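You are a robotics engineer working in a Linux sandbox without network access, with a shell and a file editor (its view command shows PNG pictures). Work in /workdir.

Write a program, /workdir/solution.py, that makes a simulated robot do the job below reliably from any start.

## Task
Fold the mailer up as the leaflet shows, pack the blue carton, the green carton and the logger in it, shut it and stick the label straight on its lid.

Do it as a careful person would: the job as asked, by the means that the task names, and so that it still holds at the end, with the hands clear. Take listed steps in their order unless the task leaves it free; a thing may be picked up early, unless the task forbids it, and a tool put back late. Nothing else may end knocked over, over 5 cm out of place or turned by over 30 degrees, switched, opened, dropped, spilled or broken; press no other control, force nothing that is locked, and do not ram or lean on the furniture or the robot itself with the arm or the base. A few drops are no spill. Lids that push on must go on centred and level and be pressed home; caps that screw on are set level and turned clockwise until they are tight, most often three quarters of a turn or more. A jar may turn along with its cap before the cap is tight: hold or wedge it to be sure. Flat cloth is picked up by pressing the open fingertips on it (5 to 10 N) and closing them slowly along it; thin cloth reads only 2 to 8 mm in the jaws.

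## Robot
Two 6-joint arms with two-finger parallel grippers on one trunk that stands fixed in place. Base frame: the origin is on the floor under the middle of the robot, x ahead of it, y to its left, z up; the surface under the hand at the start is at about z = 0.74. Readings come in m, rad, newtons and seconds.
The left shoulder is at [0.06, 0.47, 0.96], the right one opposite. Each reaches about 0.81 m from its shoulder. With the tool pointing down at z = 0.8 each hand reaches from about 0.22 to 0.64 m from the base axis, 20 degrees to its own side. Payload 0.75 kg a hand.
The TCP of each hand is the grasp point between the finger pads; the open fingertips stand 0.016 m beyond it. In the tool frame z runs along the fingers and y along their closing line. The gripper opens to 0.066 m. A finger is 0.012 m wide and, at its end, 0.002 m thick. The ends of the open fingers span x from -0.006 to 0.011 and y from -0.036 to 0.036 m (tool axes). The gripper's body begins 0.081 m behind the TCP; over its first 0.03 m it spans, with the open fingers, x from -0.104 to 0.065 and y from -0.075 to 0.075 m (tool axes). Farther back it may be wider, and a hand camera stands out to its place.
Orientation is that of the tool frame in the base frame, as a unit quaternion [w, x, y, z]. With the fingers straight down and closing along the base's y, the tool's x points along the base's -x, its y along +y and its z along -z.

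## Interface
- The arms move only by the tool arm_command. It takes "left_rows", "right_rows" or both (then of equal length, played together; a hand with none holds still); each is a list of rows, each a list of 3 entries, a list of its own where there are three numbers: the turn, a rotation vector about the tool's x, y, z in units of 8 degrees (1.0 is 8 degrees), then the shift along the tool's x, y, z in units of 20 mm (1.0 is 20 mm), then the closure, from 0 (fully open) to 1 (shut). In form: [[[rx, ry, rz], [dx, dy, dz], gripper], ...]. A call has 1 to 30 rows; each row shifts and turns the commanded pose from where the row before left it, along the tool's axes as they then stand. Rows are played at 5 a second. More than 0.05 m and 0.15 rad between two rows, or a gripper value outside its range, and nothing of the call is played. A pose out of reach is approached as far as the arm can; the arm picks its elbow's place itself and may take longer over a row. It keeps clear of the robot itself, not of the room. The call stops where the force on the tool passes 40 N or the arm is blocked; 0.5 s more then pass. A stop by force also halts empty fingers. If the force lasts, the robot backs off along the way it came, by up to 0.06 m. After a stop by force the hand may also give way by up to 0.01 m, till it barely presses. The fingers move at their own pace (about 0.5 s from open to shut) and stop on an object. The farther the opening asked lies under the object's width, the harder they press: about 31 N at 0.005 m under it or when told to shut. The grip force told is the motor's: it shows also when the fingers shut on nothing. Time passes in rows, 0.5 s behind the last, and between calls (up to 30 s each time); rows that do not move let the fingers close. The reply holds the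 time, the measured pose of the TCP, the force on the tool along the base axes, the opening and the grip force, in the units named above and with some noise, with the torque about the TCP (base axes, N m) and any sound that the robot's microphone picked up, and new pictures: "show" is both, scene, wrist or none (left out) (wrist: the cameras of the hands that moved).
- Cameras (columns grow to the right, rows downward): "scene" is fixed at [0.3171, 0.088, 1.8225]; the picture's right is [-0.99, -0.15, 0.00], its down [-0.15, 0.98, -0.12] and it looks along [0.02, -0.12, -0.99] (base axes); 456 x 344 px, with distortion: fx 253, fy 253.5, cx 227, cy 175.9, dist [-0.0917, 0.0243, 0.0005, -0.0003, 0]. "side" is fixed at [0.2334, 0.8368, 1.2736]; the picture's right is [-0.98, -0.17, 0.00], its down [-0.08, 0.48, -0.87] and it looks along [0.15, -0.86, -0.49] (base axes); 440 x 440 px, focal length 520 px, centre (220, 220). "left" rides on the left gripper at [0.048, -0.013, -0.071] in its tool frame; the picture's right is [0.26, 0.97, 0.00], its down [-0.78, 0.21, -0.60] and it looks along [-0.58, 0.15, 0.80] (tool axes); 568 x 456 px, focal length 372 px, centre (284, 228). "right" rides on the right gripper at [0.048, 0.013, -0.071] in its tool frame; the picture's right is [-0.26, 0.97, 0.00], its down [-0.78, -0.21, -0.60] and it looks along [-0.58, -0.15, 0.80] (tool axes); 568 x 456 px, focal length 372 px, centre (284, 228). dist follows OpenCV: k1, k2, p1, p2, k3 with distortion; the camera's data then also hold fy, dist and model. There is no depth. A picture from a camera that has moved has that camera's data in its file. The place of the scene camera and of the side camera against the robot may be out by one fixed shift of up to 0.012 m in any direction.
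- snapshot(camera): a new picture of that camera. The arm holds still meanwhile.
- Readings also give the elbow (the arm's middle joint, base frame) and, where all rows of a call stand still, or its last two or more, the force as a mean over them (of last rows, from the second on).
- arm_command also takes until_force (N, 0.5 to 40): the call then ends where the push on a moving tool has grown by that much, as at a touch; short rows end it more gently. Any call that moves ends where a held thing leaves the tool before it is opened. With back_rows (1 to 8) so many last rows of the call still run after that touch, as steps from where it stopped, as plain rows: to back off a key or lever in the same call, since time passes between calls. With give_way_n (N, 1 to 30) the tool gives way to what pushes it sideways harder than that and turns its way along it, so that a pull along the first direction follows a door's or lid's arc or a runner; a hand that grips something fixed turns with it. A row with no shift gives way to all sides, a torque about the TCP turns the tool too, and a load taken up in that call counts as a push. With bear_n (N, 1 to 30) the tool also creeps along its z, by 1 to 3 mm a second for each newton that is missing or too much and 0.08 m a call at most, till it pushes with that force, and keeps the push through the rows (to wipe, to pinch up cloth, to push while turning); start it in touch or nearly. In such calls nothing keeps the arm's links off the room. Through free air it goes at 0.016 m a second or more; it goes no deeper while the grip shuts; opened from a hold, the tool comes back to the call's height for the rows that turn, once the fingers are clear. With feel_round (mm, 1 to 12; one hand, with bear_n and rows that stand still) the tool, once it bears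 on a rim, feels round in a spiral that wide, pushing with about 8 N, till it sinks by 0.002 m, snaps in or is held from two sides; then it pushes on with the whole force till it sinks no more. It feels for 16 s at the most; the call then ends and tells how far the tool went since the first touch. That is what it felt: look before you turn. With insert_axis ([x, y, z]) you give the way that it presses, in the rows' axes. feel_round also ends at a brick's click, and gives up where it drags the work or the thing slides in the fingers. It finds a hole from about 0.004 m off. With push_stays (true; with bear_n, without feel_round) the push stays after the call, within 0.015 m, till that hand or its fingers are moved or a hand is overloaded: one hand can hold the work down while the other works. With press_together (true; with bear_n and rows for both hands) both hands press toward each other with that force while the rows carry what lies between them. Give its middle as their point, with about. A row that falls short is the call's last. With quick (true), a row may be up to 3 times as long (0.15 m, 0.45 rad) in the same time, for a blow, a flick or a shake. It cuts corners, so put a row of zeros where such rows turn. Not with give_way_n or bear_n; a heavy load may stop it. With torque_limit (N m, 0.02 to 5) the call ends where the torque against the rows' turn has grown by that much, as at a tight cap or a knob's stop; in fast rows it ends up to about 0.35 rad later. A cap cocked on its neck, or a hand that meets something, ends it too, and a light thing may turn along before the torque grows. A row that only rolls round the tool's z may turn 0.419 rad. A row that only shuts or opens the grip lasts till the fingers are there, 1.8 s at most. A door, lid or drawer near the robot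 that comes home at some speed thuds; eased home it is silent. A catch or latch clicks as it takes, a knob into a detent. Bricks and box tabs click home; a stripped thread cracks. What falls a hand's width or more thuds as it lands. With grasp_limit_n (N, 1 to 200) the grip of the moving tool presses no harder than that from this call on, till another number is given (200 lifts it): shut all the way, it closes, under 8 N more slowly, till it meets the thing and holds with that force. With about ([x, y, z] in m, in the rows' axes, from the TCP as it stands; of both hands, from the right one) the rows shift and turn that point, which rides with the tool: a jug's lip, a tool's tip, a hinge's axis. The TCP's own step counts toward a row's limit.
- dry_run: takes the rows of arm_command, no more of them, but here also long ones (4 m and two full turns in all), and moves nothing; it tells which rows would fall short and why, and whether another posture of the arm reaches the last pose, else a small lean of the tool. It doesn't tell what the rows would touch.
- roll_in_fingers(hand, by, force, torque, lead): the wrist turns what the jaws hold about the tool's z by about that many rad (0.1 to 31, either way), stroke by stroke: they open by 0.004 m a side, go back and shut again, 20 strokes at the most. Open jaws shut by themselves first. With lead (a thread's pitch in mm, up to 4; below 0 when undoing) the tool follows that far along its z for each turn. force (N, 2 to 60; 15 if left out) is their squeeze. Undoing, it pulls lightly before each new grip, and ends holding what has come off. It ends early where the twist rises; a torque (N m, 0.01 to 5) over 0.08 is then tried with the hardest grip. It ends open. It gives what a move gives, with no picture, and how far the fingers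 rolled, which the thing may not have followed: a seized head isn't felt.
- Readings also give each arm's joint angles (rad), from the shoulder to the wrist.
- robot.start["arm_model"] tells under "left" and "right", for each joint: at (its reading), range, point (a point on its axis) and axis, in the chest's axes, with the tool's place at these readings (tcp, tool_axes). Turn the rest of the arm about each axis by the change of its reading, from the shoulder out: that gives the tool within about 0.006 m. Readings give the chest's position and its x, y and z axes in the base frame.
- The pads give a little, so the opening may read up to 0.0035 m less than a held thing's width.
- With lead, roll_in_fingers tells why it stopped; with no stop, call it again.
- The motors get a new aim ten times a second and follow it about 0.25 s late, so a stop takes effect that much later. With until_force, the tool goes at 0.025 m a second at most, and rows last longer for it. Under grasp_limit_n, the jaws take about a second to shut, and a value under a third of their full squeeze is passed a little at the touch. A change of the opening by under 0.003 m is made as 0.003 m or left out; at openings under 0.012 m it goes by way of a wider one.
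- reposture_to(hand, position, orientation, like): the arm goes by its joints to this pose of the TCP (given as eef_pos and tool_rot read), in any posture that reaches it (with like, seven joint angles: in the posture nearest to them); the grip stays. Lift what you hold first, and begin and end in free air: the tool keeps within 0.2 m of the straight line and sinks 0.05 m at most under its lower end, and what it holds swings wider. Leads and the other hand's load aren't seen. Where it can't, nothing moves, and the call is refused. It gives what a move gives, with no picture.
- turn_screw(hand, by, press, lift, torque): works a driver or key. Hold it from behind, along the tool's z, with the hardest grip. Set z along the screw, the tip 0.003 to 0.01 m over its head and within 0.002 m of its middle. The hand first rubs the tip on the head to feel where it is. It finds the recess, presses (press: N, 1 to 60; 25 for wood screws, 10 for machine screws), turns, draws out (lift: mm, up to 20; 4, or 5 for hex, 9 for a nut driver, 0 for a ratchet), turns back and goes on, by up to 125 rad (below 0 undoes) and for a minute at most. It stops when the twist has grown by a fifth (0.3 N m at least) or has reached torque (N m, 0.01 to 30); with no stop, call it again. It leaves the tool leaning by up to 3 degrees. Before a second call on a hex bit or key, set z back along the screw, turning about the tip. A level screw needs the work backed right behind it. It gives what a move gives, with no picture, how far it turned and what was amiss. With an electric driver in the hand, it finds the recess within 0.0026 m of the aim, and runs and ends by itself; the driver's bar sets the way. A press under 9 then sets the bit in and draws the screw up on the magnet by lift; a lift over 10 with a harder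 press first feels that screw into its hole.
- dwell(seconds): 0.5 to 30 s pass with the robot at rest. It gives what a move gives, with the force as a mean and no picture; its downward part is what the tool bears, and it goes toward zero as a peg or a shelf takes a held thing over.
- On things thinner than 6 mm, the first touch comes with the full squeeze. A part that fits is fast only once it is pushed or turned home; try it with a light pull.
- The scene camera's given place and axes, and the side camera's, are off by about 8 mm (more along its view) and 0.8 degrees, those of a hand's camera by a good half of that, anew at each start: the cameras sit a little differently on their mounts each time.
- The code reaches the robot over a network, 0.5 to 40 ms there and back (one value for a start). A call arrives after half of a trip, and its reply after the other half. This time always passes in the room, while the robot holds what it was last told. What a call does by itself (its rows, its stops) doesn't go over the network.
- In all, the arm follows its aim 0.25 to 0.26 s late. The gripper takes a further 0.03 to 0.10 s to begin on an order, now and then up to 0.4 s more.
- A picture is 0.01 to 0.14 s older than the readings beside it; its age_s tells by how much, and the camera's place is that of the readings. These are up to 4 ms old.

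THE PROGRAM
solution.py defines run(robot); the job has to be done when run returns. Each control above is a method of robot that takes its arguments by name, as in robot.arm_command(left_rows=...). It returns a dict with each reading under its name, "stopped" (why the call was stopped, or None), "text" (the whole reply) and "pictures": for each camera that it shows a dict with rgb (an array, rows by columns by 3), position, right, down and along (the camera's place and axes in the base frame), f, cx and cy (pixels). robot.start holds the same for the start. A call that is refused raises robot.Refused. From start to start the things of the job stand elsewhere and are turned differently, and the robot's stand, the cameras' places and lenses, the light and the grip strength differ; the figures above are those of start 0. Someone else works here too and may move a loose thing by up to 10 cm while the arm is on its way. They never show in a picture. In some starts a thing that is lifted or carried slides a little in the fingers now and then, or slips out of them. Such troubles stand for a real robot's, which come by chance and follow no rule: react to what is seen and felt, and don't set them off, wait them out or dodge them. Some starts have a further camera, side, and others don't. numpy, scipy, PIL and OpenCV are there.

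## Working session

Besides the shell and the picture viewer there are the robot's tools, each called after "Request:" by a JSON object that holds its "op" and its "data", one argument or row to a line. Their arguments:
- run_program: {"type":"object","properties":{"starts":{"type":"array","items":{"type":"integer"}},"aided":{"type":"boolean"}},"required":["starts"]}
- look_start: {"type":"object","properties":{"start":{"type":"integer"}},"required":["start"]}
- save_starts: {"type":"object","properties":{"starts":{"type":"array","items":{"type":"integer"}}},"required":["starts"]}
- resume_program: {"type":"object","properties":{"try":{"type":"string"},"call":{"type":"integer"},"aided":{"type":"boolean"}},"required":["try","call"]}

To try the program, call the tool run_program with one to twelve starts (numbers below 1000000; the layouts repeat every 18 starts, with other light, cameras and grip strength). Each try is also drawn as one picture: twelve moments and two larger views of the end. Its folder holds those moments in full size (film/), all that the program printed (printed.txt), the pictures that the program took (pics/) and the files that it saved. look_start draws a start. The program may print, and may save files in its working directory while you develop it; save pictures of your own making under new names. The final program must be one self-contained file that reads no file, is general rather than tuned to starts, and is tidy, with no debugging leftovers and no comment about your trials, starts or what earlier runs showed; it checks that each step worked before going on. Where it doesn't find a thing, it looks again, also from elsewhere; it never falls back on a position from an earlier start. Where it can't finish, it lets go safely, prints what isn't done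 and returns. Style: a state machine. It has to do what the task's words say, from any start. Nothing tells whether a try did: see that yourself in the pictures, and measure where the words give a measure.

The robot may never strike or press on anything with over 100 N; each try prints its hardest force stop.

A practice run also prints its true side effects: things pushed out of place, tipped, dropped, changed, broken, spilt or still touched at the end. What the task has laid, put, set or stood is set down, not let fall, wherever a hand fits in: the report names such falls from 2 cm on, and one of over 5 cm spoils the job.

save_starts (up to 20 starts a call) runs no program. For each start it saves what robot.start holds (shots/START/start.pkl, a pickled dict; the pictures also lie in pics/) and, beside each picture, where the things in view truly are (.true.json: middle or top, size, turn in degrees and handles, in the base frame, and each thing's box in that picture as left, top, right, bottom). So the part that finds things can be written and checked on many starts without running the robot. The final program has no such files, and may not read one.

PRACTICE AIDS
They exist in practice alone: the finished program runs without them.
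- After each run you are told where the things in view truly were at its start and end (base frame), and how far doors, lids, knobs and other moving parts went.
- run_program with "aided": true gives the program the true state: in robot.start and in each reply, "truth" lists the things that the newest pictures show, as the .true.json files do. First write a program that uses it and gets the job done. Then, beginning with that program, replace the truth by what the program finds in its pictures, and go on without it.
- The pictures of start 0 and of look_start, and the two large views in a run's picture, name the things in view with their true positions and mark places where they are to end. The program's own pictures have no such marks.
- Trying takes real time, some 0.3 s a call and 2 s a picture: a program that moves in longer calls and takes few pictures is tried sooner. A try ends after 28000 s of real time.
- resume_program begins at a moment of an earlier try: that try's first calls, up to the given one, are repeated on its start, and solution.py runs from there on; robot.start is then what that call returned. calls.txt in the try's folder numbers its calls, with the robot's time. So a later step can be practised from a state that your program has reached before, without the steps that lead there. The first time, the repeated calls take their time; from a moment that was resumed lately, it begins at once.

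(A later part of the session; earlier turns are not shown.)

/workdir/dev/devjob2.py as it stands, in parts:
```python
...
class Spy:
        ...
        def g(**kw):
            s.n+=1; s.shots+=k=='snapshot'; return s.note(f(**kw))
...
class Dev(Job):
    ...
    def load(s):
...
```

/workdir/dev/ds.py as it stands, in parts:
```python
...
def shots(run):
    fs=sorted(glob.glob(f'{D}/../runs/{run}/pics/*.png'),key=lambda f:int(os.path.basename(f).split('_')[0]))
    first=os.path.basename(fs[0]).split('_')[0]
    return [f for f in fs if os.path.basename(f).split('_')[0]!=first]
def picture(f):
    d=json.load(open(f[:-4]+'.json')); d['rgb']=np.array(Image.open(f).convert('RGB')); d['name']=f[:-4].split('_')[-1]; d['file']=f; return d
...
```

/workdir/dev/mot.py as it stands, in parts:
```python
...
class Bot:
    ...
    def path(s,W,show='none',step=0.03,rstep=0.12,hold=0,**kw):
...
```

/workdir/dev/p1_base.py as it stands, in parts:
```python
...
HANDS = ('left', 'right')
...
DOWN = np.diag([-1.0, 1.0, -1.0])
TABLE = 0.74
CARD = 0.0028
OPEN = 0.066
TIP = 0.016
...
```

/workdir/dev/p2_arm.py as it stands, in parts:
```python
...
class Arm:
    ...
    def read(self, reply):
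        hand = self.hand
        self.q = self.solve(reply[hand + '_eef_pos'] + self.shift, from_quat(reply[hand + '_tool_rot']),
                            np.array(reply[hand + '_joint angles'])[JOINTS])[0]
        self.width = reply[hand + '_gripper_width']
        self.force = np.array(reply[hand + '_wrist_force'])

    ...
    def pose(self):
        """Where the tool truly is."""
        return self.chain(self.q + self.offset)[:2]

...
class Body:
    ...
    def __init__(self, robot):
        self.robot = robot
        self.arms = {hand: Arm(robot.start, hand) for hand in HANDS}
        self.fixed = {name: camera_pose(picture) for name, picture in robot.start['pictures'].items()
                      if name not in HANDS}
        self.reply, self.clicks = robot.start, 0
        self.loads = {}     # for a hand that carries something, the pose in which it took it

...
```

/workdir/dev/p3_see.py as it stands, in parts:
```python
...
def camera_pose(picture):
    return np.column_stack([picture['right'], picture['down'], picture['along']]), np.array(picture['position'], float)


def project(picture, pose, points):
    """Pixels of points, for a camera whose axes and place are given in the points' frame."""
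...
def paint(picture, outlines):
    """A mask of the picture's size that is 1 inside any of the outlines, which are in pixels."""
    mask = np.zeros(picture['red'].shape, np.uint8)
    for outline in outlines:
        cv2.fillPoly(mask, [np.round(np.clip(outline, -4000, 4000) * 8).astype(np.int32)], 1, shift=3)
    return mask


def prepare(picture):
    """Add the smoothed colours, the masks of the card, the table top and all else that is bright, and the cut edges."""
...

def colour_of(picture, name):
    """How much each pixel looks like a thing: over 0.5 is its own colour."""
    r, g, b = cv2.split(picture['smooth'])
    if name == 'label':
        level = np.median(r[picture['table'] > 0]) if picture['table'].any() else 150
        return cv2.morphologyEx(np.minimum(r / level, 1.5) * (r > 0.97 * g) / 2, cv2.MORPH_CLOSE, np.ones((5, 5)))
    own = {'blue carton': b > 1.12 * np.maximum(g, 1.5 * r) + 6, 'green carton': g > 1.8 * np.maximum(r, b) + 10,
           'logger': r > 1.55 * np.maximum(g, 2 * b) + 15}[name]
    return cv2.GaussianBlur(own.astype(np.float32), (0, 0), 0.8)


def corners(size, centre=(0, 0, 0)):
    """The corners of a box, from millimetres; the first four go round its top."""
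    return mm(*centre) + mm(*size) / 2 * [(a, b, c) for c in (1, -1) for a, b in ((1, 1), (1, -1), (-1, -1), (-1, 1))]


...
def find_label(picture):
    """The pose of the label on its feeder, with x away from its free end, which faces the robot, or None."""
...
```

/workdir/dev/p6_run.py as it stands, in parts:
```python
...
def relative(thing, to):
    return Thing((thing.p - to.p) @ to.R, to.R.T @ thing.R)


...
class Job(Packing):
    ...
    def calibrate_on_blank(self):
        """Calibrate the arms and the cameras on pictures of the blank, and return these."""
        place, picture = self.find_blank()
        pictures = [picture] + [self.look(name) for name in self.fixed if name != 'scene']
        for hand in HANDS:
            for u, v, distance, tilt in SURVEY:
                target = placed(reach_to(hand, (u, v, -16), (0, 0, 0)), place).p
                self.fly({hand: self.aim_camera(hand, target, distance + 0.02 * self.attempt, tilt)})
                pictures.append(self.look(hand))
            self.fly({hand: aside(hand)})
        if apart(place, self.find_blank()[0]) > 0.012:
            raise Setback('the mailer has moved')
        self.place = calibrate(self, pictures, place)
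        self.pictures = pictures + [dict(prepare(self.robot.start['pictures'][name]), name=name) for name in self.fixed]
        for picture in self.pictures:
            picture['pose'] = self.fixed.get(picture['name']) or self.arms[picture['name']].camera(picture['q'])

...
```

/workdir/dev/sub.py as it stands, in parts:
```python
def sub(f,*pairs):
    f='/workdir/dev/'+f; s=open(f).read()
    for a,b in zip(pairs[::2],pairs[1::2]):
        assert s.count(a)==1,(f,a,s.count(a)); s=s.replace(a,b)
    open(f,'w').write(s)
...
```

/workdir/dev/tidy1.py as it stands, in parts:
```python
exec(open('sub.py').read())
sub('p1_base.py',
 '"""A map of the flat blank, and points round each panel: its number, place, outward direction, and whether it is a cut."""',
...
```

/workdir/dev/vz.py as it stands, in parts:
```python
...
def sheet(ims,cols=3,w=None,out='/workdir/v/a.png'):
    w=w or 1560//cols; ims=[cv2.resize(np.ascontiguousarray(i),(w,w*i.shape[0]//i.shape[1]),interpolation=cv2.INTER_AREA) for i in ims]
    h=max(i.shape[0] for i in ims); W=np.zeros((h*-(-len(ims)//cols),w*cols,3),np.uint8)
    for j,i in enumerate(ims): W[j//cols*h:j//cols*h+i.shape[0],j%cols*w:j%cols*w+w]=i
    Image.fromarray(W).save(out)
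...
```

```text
start 129: the program ran to its end; ended at 1161 s after 639 calls; force stops 0; side effects: none; picture: runs/132_start129/film.png
truly, at the start (base frame, m): mailer middle [0.365, -0.014, 0.741], turned -116.0 degrees; blue carton middle [0.33, 0.344, 0.763], turned 72.0 degrees; mailer inside top [0.368, -0.016, 0.743], turned -116.0 degrees; green carton middle [0.401, 0.321, 0.758], turned 72.0 degrees; logger middle [0.469, 0.298, 0.757], turned 72.0 degrees; label middle [0.451, -0.387, 0.815], turned -75.0 degrees; mailer right outer wall middle [0.31, -0.125, 0.741], turned to -0.0 degrees (shut 90.0, open 0.0); mailer right wall top middle [0.296, -0.153, 0.741], turned to 0.0 degrees (shut 90.0, open 0.0); mailer right back ear middle [0.385, -0.154, 0.741], turned to 0.0 degrees (shut 90.0, open 0.0); mailer right inner wall middle [0.282, -0.18, 0.741], turned to 0.0 degrees (shut 90.0, open 0.0); mailer right front ear middle [0.241, -0.083, 0.741], turned to -0.0 degrees (shut 90.0, open 0.0); mailer back wall middle [0.438, -0.051, 0.741], turned to -0.0 degrees (shut 90.0, open 0.0); sample board middle [0.401, 0.321, 0.744], turned 72.0 degrees; mailer front wall middle [0.292, 0.022, 0.741], turned to 0.0 degrees (shut 90.0, open 0.0); mailer right lid wing middle [0.463, -0.18, 0.741], turned to 0.0 degrees (shut 90.0, open 0.0); mailer lid middle [0.509, -0.086, 0.741], turned to -0.0 degrees (shut 90.0, open 0.0)
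truly, at the end (base frame, m): mailer middle [0.407, 0.051, 0.741], turned -60.0 degrees; blue carton middle [0.379, 0.101, 0.758], turned 29.0 degrees; mailer inside top [0.411, 0.053, 0.743], turned -60.0 degrees; green carton middle [0.43, 0.004, 0.753], turned 30.0 degrees; logger middle [0.408, 0.05, 0.752], turned 30.0 degrees; label middle [0.42, 0.035, 0.797], turned -60.0 degrees; mailer left wall top middle [0.36, 0.131, 0.797], turned to 81.1 degrees (shut 90.0, open 0.0); mailer left front ear middle [0.334, 0.115, 0.768], turned to 89.5 degrees (shut 90.0, open 0.0); mailer left outer wall middle [0.359, 0.134, 0.769], turned to 89.6 degrees (shut 90.0, open 0.0); mailer left inner wall middle [0.362, 0.127, 0.771], turned to 98.1 degrees (shut 90.0, open 0.0); mailer left lid wing middle [0.365, 0.124, 0.774], turned to 88.9 degrees (shut 90.0, open 0.0); mailer left back ear middle [0.386, 0.146, 0.767], turned to 89.5 degrees (shut 90.0, open 0.0); sample board middle [0.401, 0.321, 0.744], turned 72.0 degrees; mailer front wall middle [0.36, 0.023, 0.769], turned to 89.2 degrees (shut 90.0, open 0.0); mailer lid middle [0.408, 0.051, 0.794], turned to 91.3 degrees (shut 90.0, open 0.0); mailer tuck flap middle [0.363, 0.025, 0.768], turned to 88.2 degrees (shut 90.0, open 0.0)
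truly, parts that move: mailer right outer wall turns from 90 (shut) to 0 (open) degrees: -0 at the start, -0.2 to 90.5 on the way, 89.6 at the end; mailer right wall top turns from 90 (shut) to 0 (open) degrees: 0 at the start, 0 to 98.6 on the way, 81 at the end; mailer right back ear turns from 90 (shut) to 0 (open) degrees: 0 at the start, -1.4 to 133.3 on the way, 89.5 at the end; mailer right inner wall turns from 90 (shut) to 0 (open) degrees: 0 at the start, 0 to 113.2 on the way, 98.2 at the end; mailer right front ear turns from 90 (shut) to 0 (open) degrees: -0 at the start, -0 to 136.9 on the way, 89.5 at the end; mailer back wall turns from 90 (shut) to 0 (open) degrees: -0 at the start, -0.1 to 91.3 on the way, 91.2 at the end; mailer front wall turns from 90 (shut) to 0 (open) degrees: 0 at the start, 0 to 133 on the way, 89.2 at the end; mailer right lid wing turns from 90 (shut) to 0 (open) degrees: 0 at the start, -1.2 to 145.4 on the way, 88.9 at the end
fold the left back ear in: attempt 2
the mailer is folded, packed, shut and labelled

start 130: the program ran to its end; ended at 1191 s after 663 calls; force stops 0; side effects: none; picture: runs/132_start130/film.png
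truly, at the start (base frame, m): mailer middle [0.324, -0.04, 0.741], turned -126.0 degrees; blue carton middle [0.389, 0.283, 0.763], turned -174.0 degrees; mailer inside top [0.328, -0.042, 0.743], turned -126.0 degrees; green carton middle [0.381, 0.357, 0.758], turned -174.0 degrees; logger middle [0.373, 0.429, 0.757], turned -174.0 degrees; label middle [0.337, -0.311, 0.815], turned -104.0 degrees; mailer front wall middle [0.258, 0.008, 0.741], turned to 0.0 degrees (shut 90.0, open 0.0); mailer right outer wall middle [0.252, -0.14, 0.741], turned to -0.0 degrees (shut 90.0, open 0.0); mailer right front ear middle [0.192, -0.087, 0.741], turned to -0.0 degrees (shut 90.0, open 0.0); mailer back wall middle [0.391, -0.087, 0.741], turned to -0.0 degrees (shut 90.0, open 0.0); mailer right wall top middle [0.234, -0.165, 0.741], turned to 0.0 degrees (shut 90.0, open 0.0); mailer right back ear middle [0.322, -0.181, 0.741], turned to 0.0 degrees (shut 90.0, open 0.0); sample board middle [0.381, 0.357, 0.744], turned -174.0 degrees; mailer right inner wall middle [0.217, -0.19, 0.741], turned to 0.0 degrees (shut 90.0, open 0.0); mailer left outer wall middle [0.396, 0.061, 0.741], turned to -0.0 degrees (shut 90.0, open 0.0); mailer left front ear middle [0.327, 0.101, 0.741], turned to -0.0 degrees (shut 90.0, open 0.0)
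truly, at the end (base frame, m): mailer middle [0.402, 0.07, 0.741], turned -70.0 degrees; blue carton middle [0.383, 0.126, 0.758], turned -161.0 degrees; mailer inside top [0.406, 0.072, 0.743], turned -70.0 degrees; green carton middle [0.421, 0.024, 0.753], turned 20.0 degrees; logger middle [0.403, 0.072, 0.752], turned 21.0 degrees; label middle [0.412, 0.051, 0.796], turned -71.0 degrees; mailer left wall top middle [0.37, 0.157, 0.797], turned to 80.3 degrees (shut 90.0, open 0.0); mailer left front ear middle [0.342, 0.147, 0.768], turned to 89.5 degrees (shut 90.0, open 0.0); mailer left outer wall middle [0.369, 0.16, 0.769], turned to 89.6 degrees (shut 90.0, open 0.0); mailer left lid wing middle [0.374, 0.15, 0.774], turned to 88.9 degrees (shut 90.0, open 0.0); mailer left inner wall middle [0.372, 0.154, 0.771], turned to 98.8 degrees (shut 90.0, open 0.0); label feeder middle [0.374, -0.32, 0.777], turned -104.0 degrees; mailer left back ear middle [0.398, 0.167, 0.767], turned to 89.5 degrees (shut 90.0, open 0.0); mailer front wall middle [0.351, 0.052, 0.769], turned to 89.3 degrees (shut 90.0, open 0.0); mailer tuck flap middle [0.354, 0.053, 0.768], turned to 88.1 degrees (shut 90.0, open 0.0); mailer lid middle [0.403, 0.07, 0.794], turned to 91.5 degrees (shut 90.0, open 0.0)
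truly, parts that move: mailer front wall turns from 90 (shut) to 0 (open) degrees: 0 at the start, 0 to 126.2 on the way, 89.3 at the end; mailer right outer wall turns from 90 (shut) to 0 (open) degrees: -0 at the start, -0.2 to 90.5 on the way, 89.6 at the end; mailer right front ear turns from 90 (shut) to 0 (open) degrees: -0 at the start, -0 to 138.2 on the way, 89.5 at the end; mailer back wall turns from 90 (shut) to 0 (open) degrees: -0 at the start, -0 to 91.3 on the way, 91.1 at the end; mailer right wall top turns from 90 (shut) to 0 (open) degrees: 0 at the start, 0 to 98.7 on the way, 79.9 at the end; mailer right back ear turns from 90 (shut) to 0 (open) degrees: 0 at the start, -1.3 to 133.4 on the way, 89.5 at the end; mailer right inner wall turns from 90 (shut) to 0 (open) degrees: 0 at the start, 0 to 112.2 on the way, 99.2 at the end; mailer left outer wall turns from 90 (shut) to 0 (open) degrees: -0 at the start, -1.7 to 90.5 on the way, 89.6 at the end
the mailer is folded, packed, shut and labelled

start 131: the program ran to its end; ended at 1186 s after 655 calls; force stops 0; side effects: none; picture: runs/132_start131/film.png
truly, at the start (base frame, m): mailer middle [0.283, 0.015, 0.741], turned -90.0 degrees; blue carton middle [0.377, 0.322, 0.763], turned -94.0 degrees; mailer inside top [0.287, 0.015, 0.743], turned -90.0 degrees; green carton middle [0.303, 0.328, 0.758], turned -94.0 degrees; logger middle [0.231, 0.334, 0.757], turned -94.0 degrees; label middle [0.35, -0.379, 0.815], turned -61.0 degrees; sample board middle [0.303, 0.328, 0.744], turned -94.0 degrees; mailer left inner wall middle [0.282, 0.199, 0.741], turned to 0.0 degrees (shut 90.0, open 0.0); mailer right outer wall middle [0.283, -0.109, 0.741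], turned to -0.0 degrees (shut 90.0, open 0.0); mailer right wall top middle [0.283, -0.14, 0.741], turned to 0.0 degrees (shut 90.0, open 0.0); mailer right back ear middle [0.363, -0.101, 0.741], turned to 0.0 degrees (shut 90.0, open 0.0); mailer right front ear middle [0.203, -0.102, 0.741], turned to -0.0 degrees (shut 90.0, open 0.0); mailer back wall middle [0.364, 0.015, 0.741], turned to -0.0 degrees (shut 90.0, open 0.0); mailer left wall top middle [0.282, 0.169, 0.741], turned to 0.0 degrees (shut 90.0, open 0.0); mailer front wall middle [0.201, 0.014, 0.741], turned to 0.0 degrees (shut 90.0, open 0.0); mailer right inner wall middle [0.284, -0.17, 0.741], turned to 0.0 degrees (shut 90.0, open 0.0)
truly, at the end (base frame, m): mailer middle [0.408, 0.049, 0.741], turned -61.0 degrees; blue carton middle [0.384, 0.097, 0.758], turned -151.0 degrees; mailer inside top [0.412, 0.051, 0.743], turned -61.0 degrees; green carton middle [0.433, 0.004, 0.753], turned -151.0 degrees; logger middle [0.411, 0.048, 0.752], turned -151.0 degrees; label middle [0.42, 0.035, 0.797], turned -61.0 degrees; mailer left wall top middle [0.363, 0.13, 0.797], turned to 80.7 degrees (shut 90.0, open 0.0); sample board middle [0.303, 0.328, 0.744], turned -94.0 degrees; mailer left front ear middle [0.336, 0.115, 0.768], turned to 89.5 degrees (shut 90.0, open 0.0); mailer left outer wall middle [0.361, 0.133, 0.769], turned to 89.6 degrees (shut 90.0, open 0.0); mailer left inner wall middle [0.364, 0.126, 0.771], turned to 98.5 degrees (shut 90.0, open 0.0); mailer left lid wing middle [0.367, 0.123, 0.774], turned to 88.9 degrees (shut 90.0, open 0.0); mailer left back ear middle [0.389, 0.144, 0.767], turned to 89.5 degrees (shut 90.0, open 0.0); label feeder middle [0.383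, -0.361, 0.777], turned -61.0 degrees; mailer front wall middle [0.361, 0.022, 0.769], turned to 89.3 degrees (shut 90.0, open 0.0); mailer lid middle [0.409, 0.049, 0.794], turned to 91.3 degrees (shut 90.0, open 0.0)
truly, parts that move: mailer left inner wall turns from 90 (shut) to 0 (open) degrees: 0 at the start, 0 to 111.1 on the way, 98.5 at the end; mailer right outer wall turns from 90 (shut) to 0 (open) degrees: -0 at the start, -0.2 to 90.5 on the way, 89.6 at the end; mailer right wall top turns from 90 (shut) to 0 (open) degrees: 0 at the start, 0 to 98.8 on the way, 80.3 at the end; mailer right back ear turns from 90 (shut) to 0 (open) degrees: 0 at the start, -1.3 to 132.3 on the way, 89.5 at the end; mailer right front ear turns from 90 (shut) to 0 (open) degrees: -0 at the start, -0 to 138.2 on the way, 89.5 at the end; mailer back wall turns from 90 (shut) to 0 (open) degrees: -0 at the start, -0 to 91.3 on the way, 91.2 at the end; mailer left wall top turns from 90 (shut) to 0 (open) degrees: 0 at the start, -5.1 to 98.2 on the way, 80.7 at the end; mailer front wall turns from 90 (shut) to 0 (open) degrees: 0 at the start, 0 to 130.3 on the way, 89.3 at the end
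the mailer is folded, packed, shut and labelled
```

```bash
cd /workdir; cp solution.py dev/final_132.py; ls runs/132_start126/pics | grep png | tr '\n' ' '; cat dev/show2.py; cat dev/ds.py | head -40
```

```text
000_left.png 000_right.png 000_scene.png 000_side.png 002_scene.png 003_side.png 005_left.png 008_left.png 011_left.png 013_left.png 016_left.png 020_right.png 022_right.png 025_right.png 027_right.png 030_right.png 034_scene.png 036_left.png 039_left.png 041_left.png 044_right.png 046_right.png 049_right.png 051_right.png 054_right.png 056_left.png 059_left.png 061_left.png 064_left.png 066_left.png from vz import *
import sys
ims=[]
for a in sys.argv[1:]:
    if '_' in a: run=a; continue
    f=glob.glob(f'/workdir/runs/{run}/pics/{int(a):03d}_*.png')[0]; im=canvas(picture(f),1,1.8)
    im=np.ascontiguousarray(im[::-1,::-1]); cv2.putText(im,run[-3:]+' '+f.split('/')[-1][:-4],(5,20),0,0.7,(255,255,0),2); ims.append(im)
sheet(ims,4,390)
"""dataset helpers"""
import glob, json, pickle, os, sys
import numpy as np, cv2
from PIL import Image
D=os.path.dirname(os.path.abspath(__file__))
def load_parts(g,parts=('p1_base','p2_arm','p3_see','p4_plan','p5_job','p6_run')):
    for p in parts: exec(compile(open(f'{D}/{p}.py').read(),p,'exec'),g)
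def start_of(n): return pickle.load(open(f'{D}/../shots/{n%18}/start.pkl','rb'))
def shots(run):
    fs=sorted(glob.glob(f'{D}/../runs/{run}/pics/*.png'),key=lambda f:int(os.path.basename(f).split('_')[0]))
    first=os.path.basename(fs[0]).split('_')[0]
    return [f for f in fs if os.path.basename(f).split('_')[0]!=first]
def picture(f):
    d=json.load(open(f[:-4]+'.json')); d['rgb']=np.array(Image.open(f).convert('RGB')); d['name']=f[:-4].split('_')[-1]; d['file']=f; return d
def log(run): return pickle.load(open(f'{D}/../runs/{run}/log.pkl','rb'))
```

Request:
{"op": "save_starts", "data": {
  "starts": [126]
}}

```text
shots/126: start.pkl, pics/000_scene.true.json, pics/000_right.true.json, pics/000_left.true.json, pics/000_side.true.json
```

```bash
cd /workdir; python3 - <<'EOF'
import cv2,numpy as np
fs=['044_right','046_right','049_right','051_right','054_right','034_scene']
ims=[]
for f in fs:
    im=cv2.imread(f'runs/132_start126/pics/{f}.png'); im=cv2.resize(im,(568,456)); cv2.putText(im,f,(5,20),0,0.7,(0,255,255),2); ims.append(im)
cv2.imwrite('v/a.png',np.vstack([np.hstack(ims[:3]),np.hstack(ims[3:])]))
EOF
```

```text
(no output)
```

View /workdir/v/a.png

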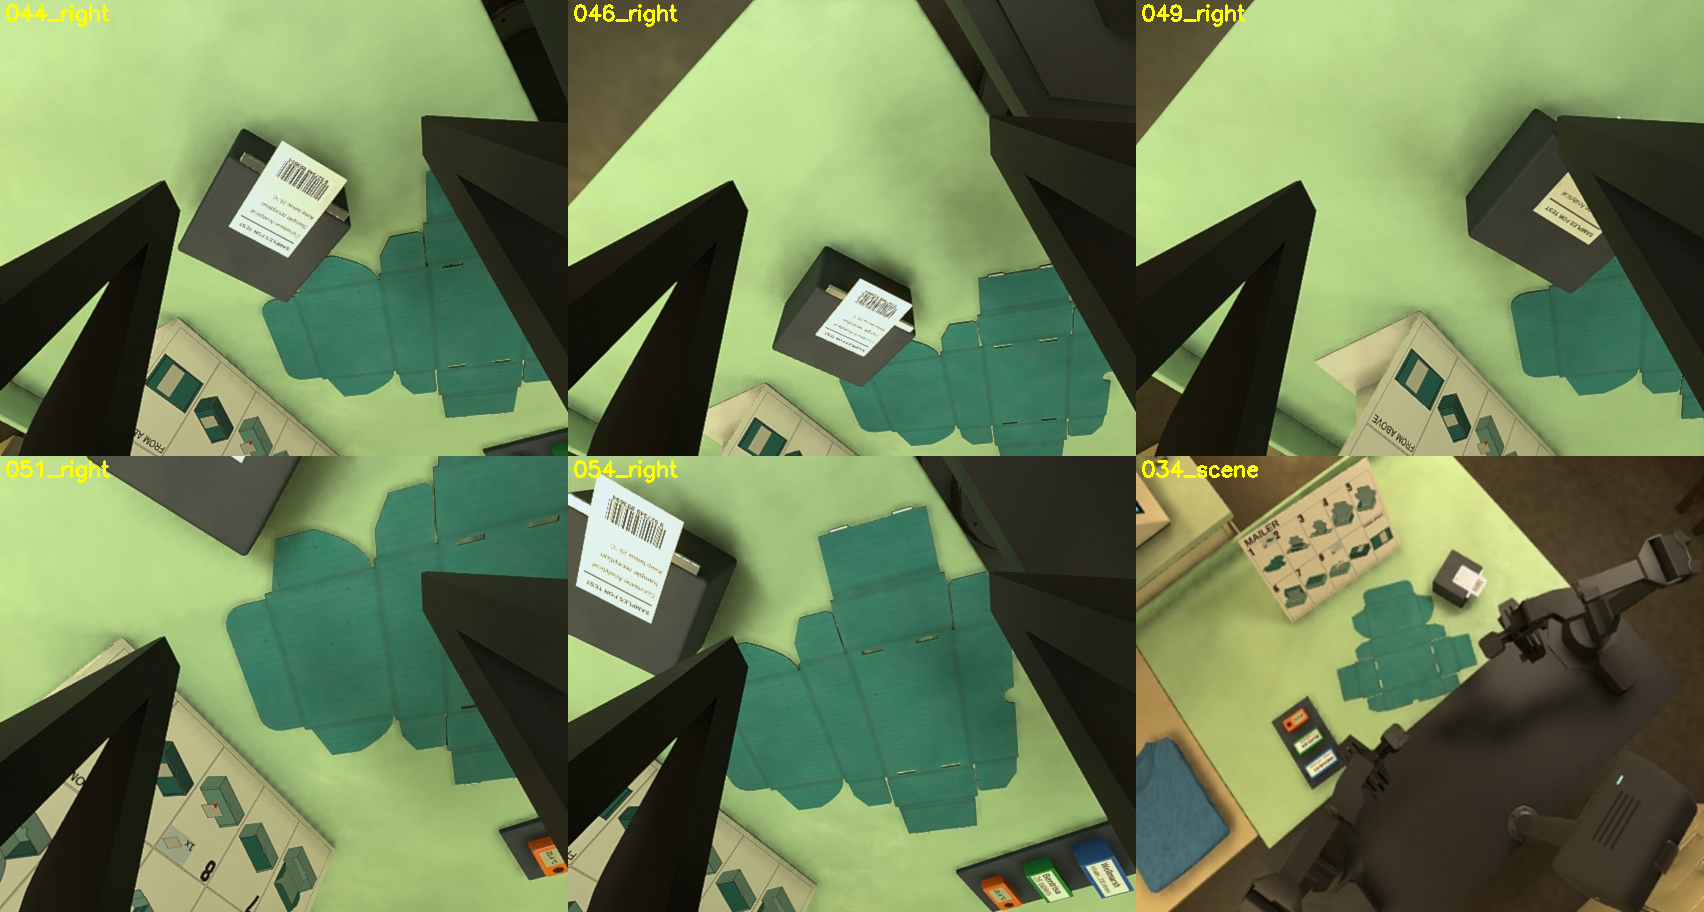

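```bash
cd /workdir/dev; cat > t80.py <<'EOF'
from vz import *
for f,pts in (('044',[(262,222),(288,152),(330,185),(300,235),(100,80),(400,60),(300,380),(230,350)]),('046',[(262,330),(295,285),(280,340),(200,150),(350,150)]),('054',[(20,100),(100,70),(60,150),(250,30),(300,420)]),('049',[(420,215),(440,190),(200,100)])):
    p=prepare(picture(glob.glob(f'/workdir/runs/132_start126/pics/{f}_*.png')[0]))
    print(f,[tuple(p['smooth'][y,x].round().astype(int).tolist()) for x,y in pts])
    r=p['red']; print('   level',np.median(r[p['table']>0]))
EOF
python3 t80.py; ls ../runs | grep -E "^(074|096|099|102|124|132)" | wc -l; ls ../runs/132_start120/pics | head -50 | grep png | tr '\n' ' '; cat ../runs/132_start120/pics/044_right.json | head -c 600
```

```text
044 [(224, 240, 231), (223, 240, 211), (223, 236, 192), (216, 231, 206), (187, 219, 140), (162, 194, 125), (146, 183, 123), (146, 176, 113)]
   level 169.88733
046 [(201, 213, 203), (223, 241, 236), (224, 239, 231), (190, 224, 144), (153, 184, 116)]
   level 170.34375
054 [(227, 244, 238), (224, 242, 245), (225, 242, 231), (165, 197, 129), (164, 193, 118)]
   level 160.20424
049 [(167, 165, 120), (209, 203, 151), (176, 209, 132)]
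   level 170.11102
72
000_left.png 000_right.png 000_scene.png 000_side.png 002_scene.png 003_side.png 005_left.png 008_left.png 011_left.png 013_left.png 016_left.png 020_right.png 022_right.png 025_right.png 027_right.png 030_right.png 034_scene.png 036_left.png 039_left.png 041_left.png 044_left.png 046_right.png 049_left.png 050_right.png 051_scene.png cat: ../runs/132_start120/pics/044_right.json: No such file or directory
```

```bash
cd /workdir/dev; cat > t81.py <<'EOF'
from vz import *
runs=sorted(r for r in os.listdir('/workdir/runs') if r[:3] in ('070','074','096','099','102','124','132'))
rows=[]
for run in runs:
    fs=shots(run)
    for cam in ('left','right','scene'):
        vals=[]
        for f in [f for f in fs if f.endswith(cam+'.png')][:40:6]:
            s=cv2.GaussianBlur(np.array(Image.open(f).convert('RGB')).astype(np.float32),(0,0),0.8); r,g,b=cv2.split(s)
            gr=(g-r)/(g+r+8)
            table=(g>70)&(g>0.93*r)&(gr<0.17)&(b<0.85*g)&(g>0.6*np.percentile(g,90))
            card=(gr>0.2)&(b>0.5*g)&(b<1.15*g)&(g>30)
            if table.sum()<2000 or card.sum()<500: continue
            vals.append([np.median((r/g)[table]),np.percentile((r/g)[table],2),np.median((b/g)[table]),np.median(g[table]),np.median((r/g)[card]),np.percentile((r/g)[card],90),np.median((b/g)[card]),np.median(g[card])])
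        if vals: v=np.array(vals); rows.append((run,cam,np.median(v,0),v.std(0)))
pickle.dump(rows,open('/tmp/cast.pkl','wb'))
np.set_printoptions(precision=3,suppress=True,linewidth=200)
for cam in ('left','right','scene'):
    v=np.array([r[2] for r in rows if r[1]==cam]); print(cam,len(v)); 
    print(' mean',v.mean(0)); print(' sd  ',v.std(0)); print(' min ',v.min(0)); print(' max ',v.max(0)); print(' within',np.mean([r[3] for r in rows if r[1]==cam],0))
for r in sorted(rows,key=lambda r:r[2][0])[:6]+sorted(rows,key=lambda r:r[2][0])[-4:]+[r for r in rows if '126' in r[0]]: print(r[0],r[1],r[2])
EOF
time python3 t81.py
```

```text
left 84
 mean [  0.919   0.863   0.623 173.563   0.54    0.577   0.783 103.419]
 sd   [ 0.027  0.025  0.019 18.358  0.018  0.018  0.021 12.243]
 min  [  0.83    0.794   0.586 139.472   0.48    0.516   0.738  77.076]
 max  [  1.003   0.928   0.689 220.041   0.598   0.632   0.841 135.448]
 within [ 0.005  0.032  0.011 12.539  0.012  0.008  0.007 16.028]
right 84
 mean [  0.92    0.876   0.629 171.363   0.537   0.574   0.786  98.692]
 sd   [ 0.027  0.026  0.019 22.88   0.019  0.019  0.024 14.706]
 min  [  0.848   0.818   0.586 134.759   0.489   0.525   0.731  74.778]
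 max  [  1.003   0.955   0.68  252.064   0.592   0.626   0.847 149.372]
 within [ 0.007  0.028  0.008 13.959  0.014  0.011  0.007 16.837]
scene 84
 mean [  0.926   0.869   0.624 175.82    0.539   0.599   0.784  92.691]
 sd   [ 0.029  0.028  0.02  23.68   0.02   0.02   0.026 17.787]
 min  [  0.868   0.783   0.545 114.809   0.491   0.571   0.675  50.633]
 max  [  1.066   0.94    0.685 250.662   0.637   0.651   0.862 134.967]
 within [ 0.001  0.012  0.001  3.547  0.013  0.006  0.015 18.747]
096_start75 left [  0.83    0.794   0.646 176.33    0.48    0.516   0.815  99.099]
132_start126 right [  0.848   0.824   0.65  197.954   0.489   0.525   0.79  115.213]
102_start100 left [  0.856   0.822   0.665 172.054   0.5     0.538   0.83  105.819]
099_start86 right [  0.856   0.818   0.661 150.196   0.494   0.533   0.817  91.932]
074_start57 right [  0.86    0.82    0.661 156.88    0.501   0.537   0.824  93.612]
074_start55 right [  0.867   0.84    0.622 163.766   0.504   0.541   0.777  96.26 ]
102_start107 left [  0.982   0.912   0.607 161.62    0.574   0.619   0.763  95.47 ]
132_start131 right [  1.003   0.955   0.602 158.156   0.592   0.626   0.755  91.928]
074_start55 left [  1.003   0.915   0.596 176.306   0.598   0.632   0.748 103.958]
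099_start89 scene [  1.066   0.783   0.545 130.89    0.637   0.649   0.675  91.242]
132_start126 left [  0.903   0.868   0.624 200.527   0.538   0.574   0.798 122.195]
132_start126 right [  0.848   0.824   0.65  197.954   0.489   0.525   0.79  115.213]
132_start126 scene [  0.942   0.87    0.599 191.833   0.556   0.593   0.767 121.133]/workdir/dev/t81.py:14: RuntimeWarning: divide by zero encountered in divide
  vals.append([np.median((r/g)[table]),np.percentile((r/g)[table],2),np.median((b/g)[table]),np.median(g[table]),np.median((r/g)[card]),np.percentile((r/g)[card],90),np.median((b/g)[card]),np.median(g[card])])

real	0m23.881s
user	0m19.929s
sys	0m0.842s
```

```bash
cd /workdir/dev; cat > t82.py <<'EOF'
from vz import *
np.set_printoptions(precision=3,suppress=True,linewidth=200)
rows=pickle.load(open('/tmp/cast.pkl','rb'))
def cast(rgb):
    r,g,b=cv2.split(cv2.GaussianBlur(rgb.astype(np.float32),(0,0),2)+1)
    table=(g>0.6*np.percentile(g,90))&(r>0.72*g)&(b<0.8*g)
    return np.array([np.median((r/g)[table]),np.median((b/g)[table])]),table.mean()
def cast2(rgb):
    r,g,b=cv2.split(cv2.GaussianBlur(rgb.astype(np.float32),(0,0),2)+1)
    card=(r<0.7*g)&(b>0.6*g)&(b<g)&(g>40)
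    return np.array([np.median((r/g)[card]),np.median((b/g)[card])]),card.mean()
for cam in ('left','right','scene'):
    d=[];d2=[]
    for run,c,v,_ in rows:
        if c!=cam: continue
        rgb=np.array(Image.open(f'/workdir/runs/{run}/pics/000_{cam}.png').convert('RGB'))
        e,share=cast(rgb); d.append([*(e/v[[0,2]]),share]); e,share=cast2(rgb); d2.append([*(e/v[[4,6]]),share])
    for d in (np.array(d),np.array(d2)): print(cam,d.mean(0),d.std(0),d.min(0),d.max(0))
d=[]
for run in sorted({r[0] for r in rows}):
    f=f'/workdir/runs/{run}/pics/000_side.png'
    if os.path.exists(f): rgb=np.array(Image.open(f).convert('RGB')); e,s=cast(rgb); e2,s2=cast2(rgb); d.append([*e,s,*e2,s2,*(e/e2)])
d=np.array(d); print('side',len(d),d.mean(0),d.std(0),d.min(0),d.max(0),sep='\n')
EOF
python3 t82.py; grep -n "prepare(" p*_base.py p2_arm.py p3_see.py p4_plan.py p5_job.py p6_run.py
```

```text
left [1.004 0.977 0.581] [0.003 0.012 0.04 ] [0.994 0.926 0.495] [1.011 0.99  0.722]
left [  nan   nan 0.036] [  nan   nan 0.034] [nan nan  0.] [ nan  nan 0.13]
right [1.008 1.025 0.395] [0.006 0.017 0.045] [0.978 0.992 0.25 ] [1.024 1.085 0.48 ]
right [1.012 1.005 0.309] [0.008 0.004 0.056] [0.992 0.997 0.192] [1.032 1.02  0.42 ]
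scene [1.028 1.005 0.372] [0.043 0.008 0.03 ] [1.002 0.978 0.278] [1.205 1.017 0.437]
scene [1.04  0.999 0.037] [0.022 0.007 0.007] [0.964 0.961 0.02 ] [1.092 1.017 0.054]
side
84
[0.962 0.629 0.44  0.561 0.788 0.046 1.715 0.798]
[0.067 0.019 0.048 0.016 0.021 0.018 0.099 0.012]
[0.869 0.588 0.299 0.512 0.742 0.017 1.634 0.772]
[1.179 0.671 0.607 0.614 0.853 0.108 2.1   0.821]
p2_arm.py:257:        picture = prepare(self.listen(self.robot.snapshot(camera=name))['pictures'][name])
p3_see.py:28:def prepare(picture):
p6_run.py:339:        self.pictures = pictures + [dict(prepare(self.robot.start['pictures'][name]), name=name) for name in self.fixed]
numpy/_core/fromnumeric.py:3860: RuntimeWarning: Mean of empty slice.
  return _methods._mean(a, axis=axis, dtype=dtype,
numpy/_core/_methods.py:144: RuntimeWarning: invalid value encountered in divide
  ret = ret.dtype.type(ret / rcount)
```

```bash
cd /workdir/dev; cat > t83.py <<'EOF'
from vz import *
np.set_printoptions(precision=3,suppress=True,linewidth=200)
rows=pickle.load(open('/tmp/cast.pkl','rb'))
def cast(rgb):
    smooth=cv2.GaussianBlur(rgb.astype(np.float32),(0,0),2).reshape(-1,3)+1
    tints=smooth/smooth[:,1:2]
    tints=tints[(smooth[:,1]>0.6*np.percentile(smooth[:,1],90))&(tints[:,0]>0.72)&(tints[:,2]<0.8)]
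    t=tints[tints[:,0]<1.08*np.percentile(tints[:,0],15)]
    return np.median(t,0)[[0,2]],len(t)/len(smooth)
def cast2(rgb):
    r,g,b=cv2.split(cv2.GaussianBlur(rgb.astype(np.float32),(0,0),2)+1)
    card=(r<0.7*g)&(b>0.6*g)&(b<g)&(g>40)
    return np.array([np.median((r/g)[card]),np.median((b/g)[card])]),card.mean()
for cam in ('left','right','scene'):
    d=[]
    for run,c,v,_ in rows:
        if c!=cam: continue
        rgb=np.array(Image.open(f'/workdir/runs/{run}/pics/000_{cam}.png').convert('RGB'))
        e,share=cast(rgb); d.append([*(e/v[[0,2]]),share,*e])
    d=np.array(d); print(cam,d.mean(0),d.std(0),d.min(0),d.max(0),sep='\n  ')
d=[]
for run in sorted({r[0] for r in rows}):
    f=f'/workdir/runs/{run}/pics/000_side.png'
    if os.path.exists(f): rgb=np.array(Image.open(f).convert('RGB')); e,s=cast(rgb); e2,s2=cast2(rgb); d.append([*e,s,*e2,s2,*(e/e2)])
d=np.array(d); print('side',len(d),d.mean(0),d.std(0),d.min(0),d.max(0),sep='\n  ')

# the label's tint against the table's
out=[]
for run in sorted({r[0] for r in rows}):
    fs=shots(run)
    gain={c:np.array([0.92,1,0.625])/np.insert(cast(np.array(Image.open(f'/workdir/runs/{run}/pics/000_{c}.png').convert('RGB')))[0],1,1) for c in HANDS}
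    cand=[f for f in fs[12:22] if f.endswith('right.png')]+[f for f in fs[-22:-7] if f.endswith('right.png')]
    for f in cand:
        p=picture(f); p['rgb']=p['rgb']*gain[p['name']]; p=prepare(p); p['pose']=camera_pose(p)
        if p['pose'][1][1]>-0.15: continue
        found=find_label(p)
        if not found: continue
        lab=found[0]; m=paint(p,[project(p,p['pose'],corners((84,54,0))[:4]@lab.R.T+lab.p)])>0
        s=p['smooth'][m]; s=s[s[:,1]>0.8*np.percentile(s[:,1],60)]; t=s/s[:,1:2]
        tb=p['smooth'][(p['table']>0)&~m]; tt=tb/tb[:,1:2]
        out.append((run,os.path.basename(f),*np.percentile(t[:,0],(5,50)),*np.percentile(t[:,2],(5,50)),np.median(s[:,0])/np.median(tb[:,0]),*np.percentile(tt[:,0],(50,80))))
v=np.array([o[2:] for o in out]); print(len(v),len({o[0] for o in out})); print(v.mean(0),v.std(0),v.min(0),v.max(0),sep='\n')
for o in sorted(out,key=lambda o:o[2])[:10]: print(o[:2],np.array(o[2:]))
EOF
time python3 t83.py
```

```text
left
  [1.002 0.975 0.46  0.92  0.608]
  [0.003 0.012 0.052 0.027 0.016]
  [0.992 0.924 0.36  0.828 0.577]
  [1.008 0.99  0.635 1.007 0.642]
right
  [1.001 1.007 0.29  0.921 0.633]
  [0.005 0.007 0.04  0.028 0.019]
  [0.97  0.963 0.2   0.847 0.589]
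  [1.009 1.021 0.371 1.004 0.68 ]
scene
  [1.    1.    0.229 0.926 0.624]
  [0.004 0.006 0.041 0.031 0.019]
  [0.975 0.972 0.123 0.863 0.542]
  [1.024 1.013 0.317 1.091 0.672]
side
  84
  [0.924 0.628 0.247 0.561 0.788 0.046 1.648 0.797]
  [0.023 0.019 0.038 0.016 0.021 0.018 0.017 0.012]
  [0.863 0.585 0.112 0.512 0.742 0.017 1.598 0.769]
  [0.982 0.672 0.359 0.614 0.853 0.108 1.686 0.82 ]
165 74
[1.011 1.039 0.781 0.81  1.542 0.918 0.934]
[0.026 0.04  0.038 0.05  0.158 0.004 0.013]
[0.958 0.974 0.715 0.724 1.176 0.909 0.917]
[1.105 1.131 0.905 0.966 1.956 0.93  1.036]
('102_start104', '657_right.png') [0.958 0.974 0.791 0.802 1.425 0.92  0.951]
('099_start87', '044_right.png') [0.963 0.999 0.777 0.796 1.495 0.917 0.924]
('096_start83', '649_right.png') [0.967 0.974 0.781 0.803 1.637 0.915 0.928]
('124_start116', '046_right.png') [0.969 1.015 0.728 0.749 1.208 0.917 0.923]
('102_start97', '655_right.png') [0.974 0.98  0.785 0.811 1.605 0.917 0.925]
('102_start98', '044_right.png') [0.976 0.99  0.753 0.775 1.411 0.917 0.925]
('132_start130', '044_right.png') [0.976 0.981 0.797 0.857 1.247 0.925 0.934]
('132_start130', '653_right.png') [0.977 0.987 0.787 0.802 1.479 0.925 0.945]
('124_start113', '044_right.png') [0.978 0.981 0.848 0.904 1.242 0.922 0.945]
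('132_start125', '625_right.png') [0.979 0.986 0.791 0.821 1.534 0.916 0.924]
real	0m26.993s
user	0m24.301s
sys	0m1.311s
```

```bash
cd /workdir/dev; python3 - <<'EOF'
exec(open('sub.py').read())
sub('p3_see.py','''def prepare(picture):
    """Add the smoothed colours, the masks of the card, the table top and all else that is bright, and the cut edges."""
    smooth = cv2.GaussianBlur(picture['rgb'].astype(np.float32), (0, 0), 0.8)
''','''def white_balance(picture):
    """A camera's gains that give the table top, the greenest of the bright yellowish things, its usual tint."""
    colours = cv2.GaussianBlur(picture['rgb'].astype(np.float32), (0, 0), 2).reshape(-1, 3) + 1
    tints, green = colours / colours[:, 1:2], colours[:, 1]
    tints = tints[(green > 0.6 * np.percentile(green, 90)) & (tints[:, 0] > 0.72) & (tints[:, 2] < 0.8)]
    if len(tints) < 0.05 * len(colours):
        return np.ones(3)
    return TABLE_TINT / np.median(tints[tints[:, 0] < 1.08 * np.percentile(tints[:, 0], 15)], 0)


def prepare(picture, gains):
    """Add the smoothed colours, the masks of the card, the table top and all else that is bright, and the cut edges."""
    smooth = cv2.GaussianBlur((picture['rgb'] * gains).astype(np.float32), (0, 0), 0.8)
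''',
'''        return cv2.morphologyEx(np.minimum(r / level, 1.5) * (r > 0.97 * g) / 2, cv2.MORPH_CLOSE, np.ones((5, 5)))
''','''        pale = r + b > 1.66 * g
        return cv2.morphologyEx(np.minimum(r / level, 1.5) * pale / 2, cv2.MORPH_CLOSE, np.ones((5, 5)))
''')
sub('p1_base.py','''TABLE = 0.74
''','''TABLE = 0.74
TABLE_TINT = np.array([0.92, 1, 0.625])
''')
sub('p2_arm.py','''        self.reply, self.clicks = robot.start, 0
''','''        self.gains = {name: white_balance(picture) for name, picture in robot.start['pictures'].items()}
        self.reply, self.clicks = robot.start, 0
''','''['pictures'][name])
''','''['pictures'][name], self.gains[name])
''')
sub('p6_run.py','''        self.pictures = pictures + [dict(prepare(self.robot.start['pictures'][name]), name=name) for name in self.fixed]
''','''        self.pictures = pictures + [dict(prepare(self.robot.start['pictures'][name], self.gains[name]), name=name)
                                    for name in self.fixed]
''')
EOF
grep -n "prepare(" devjob2.py cold.py mkck.py replay.py vz.py peek.py | cut -c1-160
cat > t84.py <<'EOF'
from vz import *
import runpy
OLD=runpy.run_path('/workdir/dev/final_132.py')
np.set_printoptions(precision=3,suppress=True,linewidth=200)
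runs=sorted(r for r in os.listdir('/workdir/runs') if r[:3] in ('070','074','096','099','102','124','132'))
out=[];tab=[]
for run in runs:
    fs=shots(run)
    gain={c:white_balance(picture(f'/workdir/runs/{run}/pics/000_{c}.png')) for c in HANDS}
    for f in [f for f in fs[12:26] if f.endswith('right.png')]+[f for f in fs[-24:-7] if f.endswith('right.png')]:
        raw=picture(f); pose=camera_pose(raw)
        if pose[1][1]>-0.15: continue
        p=prepare(raw,gain[raw['name']]); p['pose']=pose; o=OLD['prepare'](raw); o['pose']=pose
        a,b=OLD['find_label'](o),find_label(p)
        if a and b: d=relative(b[0],a[0]); out.append((run,os.path.basename(f),'both',*(d.p*1000),np.degrees(d.R[1,0])))
        elif a or b: out.append((run,os.path.basename(f),'old' if a else 'new',0,0,0,0))
    for f in fs[20::25]:
        raw=picture(f)
        if raw['name'] in HANDS:
            p=prepare(raw,gain[raw['name']]); s=p['smooth'][cv2.erode(((p['table']>0)&(p['smooth'][...,0]<0.97*p['smooth'][...,1])).astype(np.uint8),np.ones((9,9)))>0]
            if len(s)>2000: tab.append((raw['name']=='left',*np.percentile((s[:,0]+s[:,2])/s[:,1],(50,90,99))))
v=np.array([o[3:] for o in out if o[2]=='both']); print(len(v),v.mean(0),v.std(0),np.abs(v).max(0))
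print([o[:3] for o in out if o[2]!='both'])
print([(o[:2],np.round(o[3:],1)) for o in out if max(map(abs,o[3:]))>0.8])
tab=np.array(tab)
for k in (0,1): t=tab[tab[:,0]==k,1:]; print(len(t),t.mean(0),np.percentile(t,95,0),t.max(0))
EOF
time python3 t84.py
```

```text
cold.py:13:        p=prepare(picture(glob.glob(f'/workdir/runs/{run}/pics/{k:03d}_*.png')[0])); name=p['name']
mkck.py:11:        p=prepare(picture(next(f for f in files if name in f.split('/')[-1])))
replay.py:38:        p=prepare(picture(files[s.k])); s.k+=1; assert p['name']==name,(p['file'],name)
vz.py:10:        q=prepare(picture(_sh[run][p['shot']-1])); q.update(p); out.append(q)
155 [ 0.013 -0.011  0.008 -0.016] [0.378 0.074 0.198 0.166] [2.249 0.335 1.009 0.827]
[('070_start32', '671_right.png', 'new'), ('074_start58', '044_right.png', 'new'), ('074_start61', '625_right.png', 'new'), ('074_start62', '666_right.png', 'old'), ('096_start67', '578_right.png', 'old'), ('096_start75', '457_right.png', 'new'), ('096_start75', '478_right.png', 'old'), ('096_start80', '641_right.png', 'old'), ('099_start94', '070_right.png', 'new'), ('102_start104', '649_right.png', 'old'), ('102_start104', '670_right.png', 'old'), ('102_start97', '044_right.png', 'new'), ('124_start111', '643_right.png', 'new'), ('124_start111', '645_right.png', 'new'), ('124_start111', '647_right.png', 'new'), ('124_start118', '650_right.png', 'old'), ('132_start125', '625_right.png', 'new'), ('132_start125', '629_right.png', 'new'), ('132_start126', '044_right.png', 'new'), ('132_start126', '054_right.png', 'new'), ('132_start126', '044_right.png', 'new')]
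[(('074_start59', '044_right.png'), array([-0.8, -0.1,  0.9,  0. ])), (('074_start62', '044_right.png'), array([ 1.1,  0.1,  0.4, -0.8])), (('099_start87', '044_right.png'), array([ 1.3, -0.1,  0.7, -0. ])), (('099_start88', '649_right.png'), array([ 2.2,  0. , -0.4,  0.1])), (('102_start107', '044_right.png'), array([ 0.8, -0. ,  0.2, -0.1])), (('132_start125', '627_right.png'), array([-1.9, -0.1, -0.1,  0.3])), (('132_start131', '044_right.png'), array([ 1.6,  0.3, -1. , -0.5]))]
217 [1.536 1.558 1.584] [1.556 1.581 1.62 ] [1.566 1.607 1.635]
324 [1.562 1.589 1.619] [1.593 1.633 1.67 ] [1.63  1.684 1.717]
real	0m45.346s
user	0m43.038s
sys	0m0.564s
```

```bash
cd /workdir/dev; cat > t85.py <<'EOF'
from vz import *
import runpy
OLD=runpy.run_path('/workdir/dev/final_132.py')
ims=[]
for run,f in [('074_start62', '666_right.png'), ('096_start67', '578_right.png'), ('096_start75', '478_right.png'), ('096_start80', '641_right.png'), ('102_start104', '649_right.png'), ('124_start118', '650_right.png'),('099_start88', '649_right.png'),('132_start125', '627_right.png')]:
    raw=picture(f'/workdir/runs/{run}/pics/{f}'); p=prepare(raw,white_balance(picture(f'/workdir/runs/{run}/pics/000_right.png'))); o=OLD['prepare'](raw)
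    a=np.clip(p['smooth'],0,255).astype(np.uint8); cv2.putText(a,run+f[:3],(5,20),0,0.7,(255,255,0),2)
    m=np.dstack([OLD['colour_of'](o,'label'),colour_of(p,'label'),colour_of(p,'label')]); ims+=[a,(np.clip(m/0.75,0,1)*255).astype(np.uint8)]
sheet(ims,4,420)
EOF
python3 t85.py
```

```text
(no output)
```

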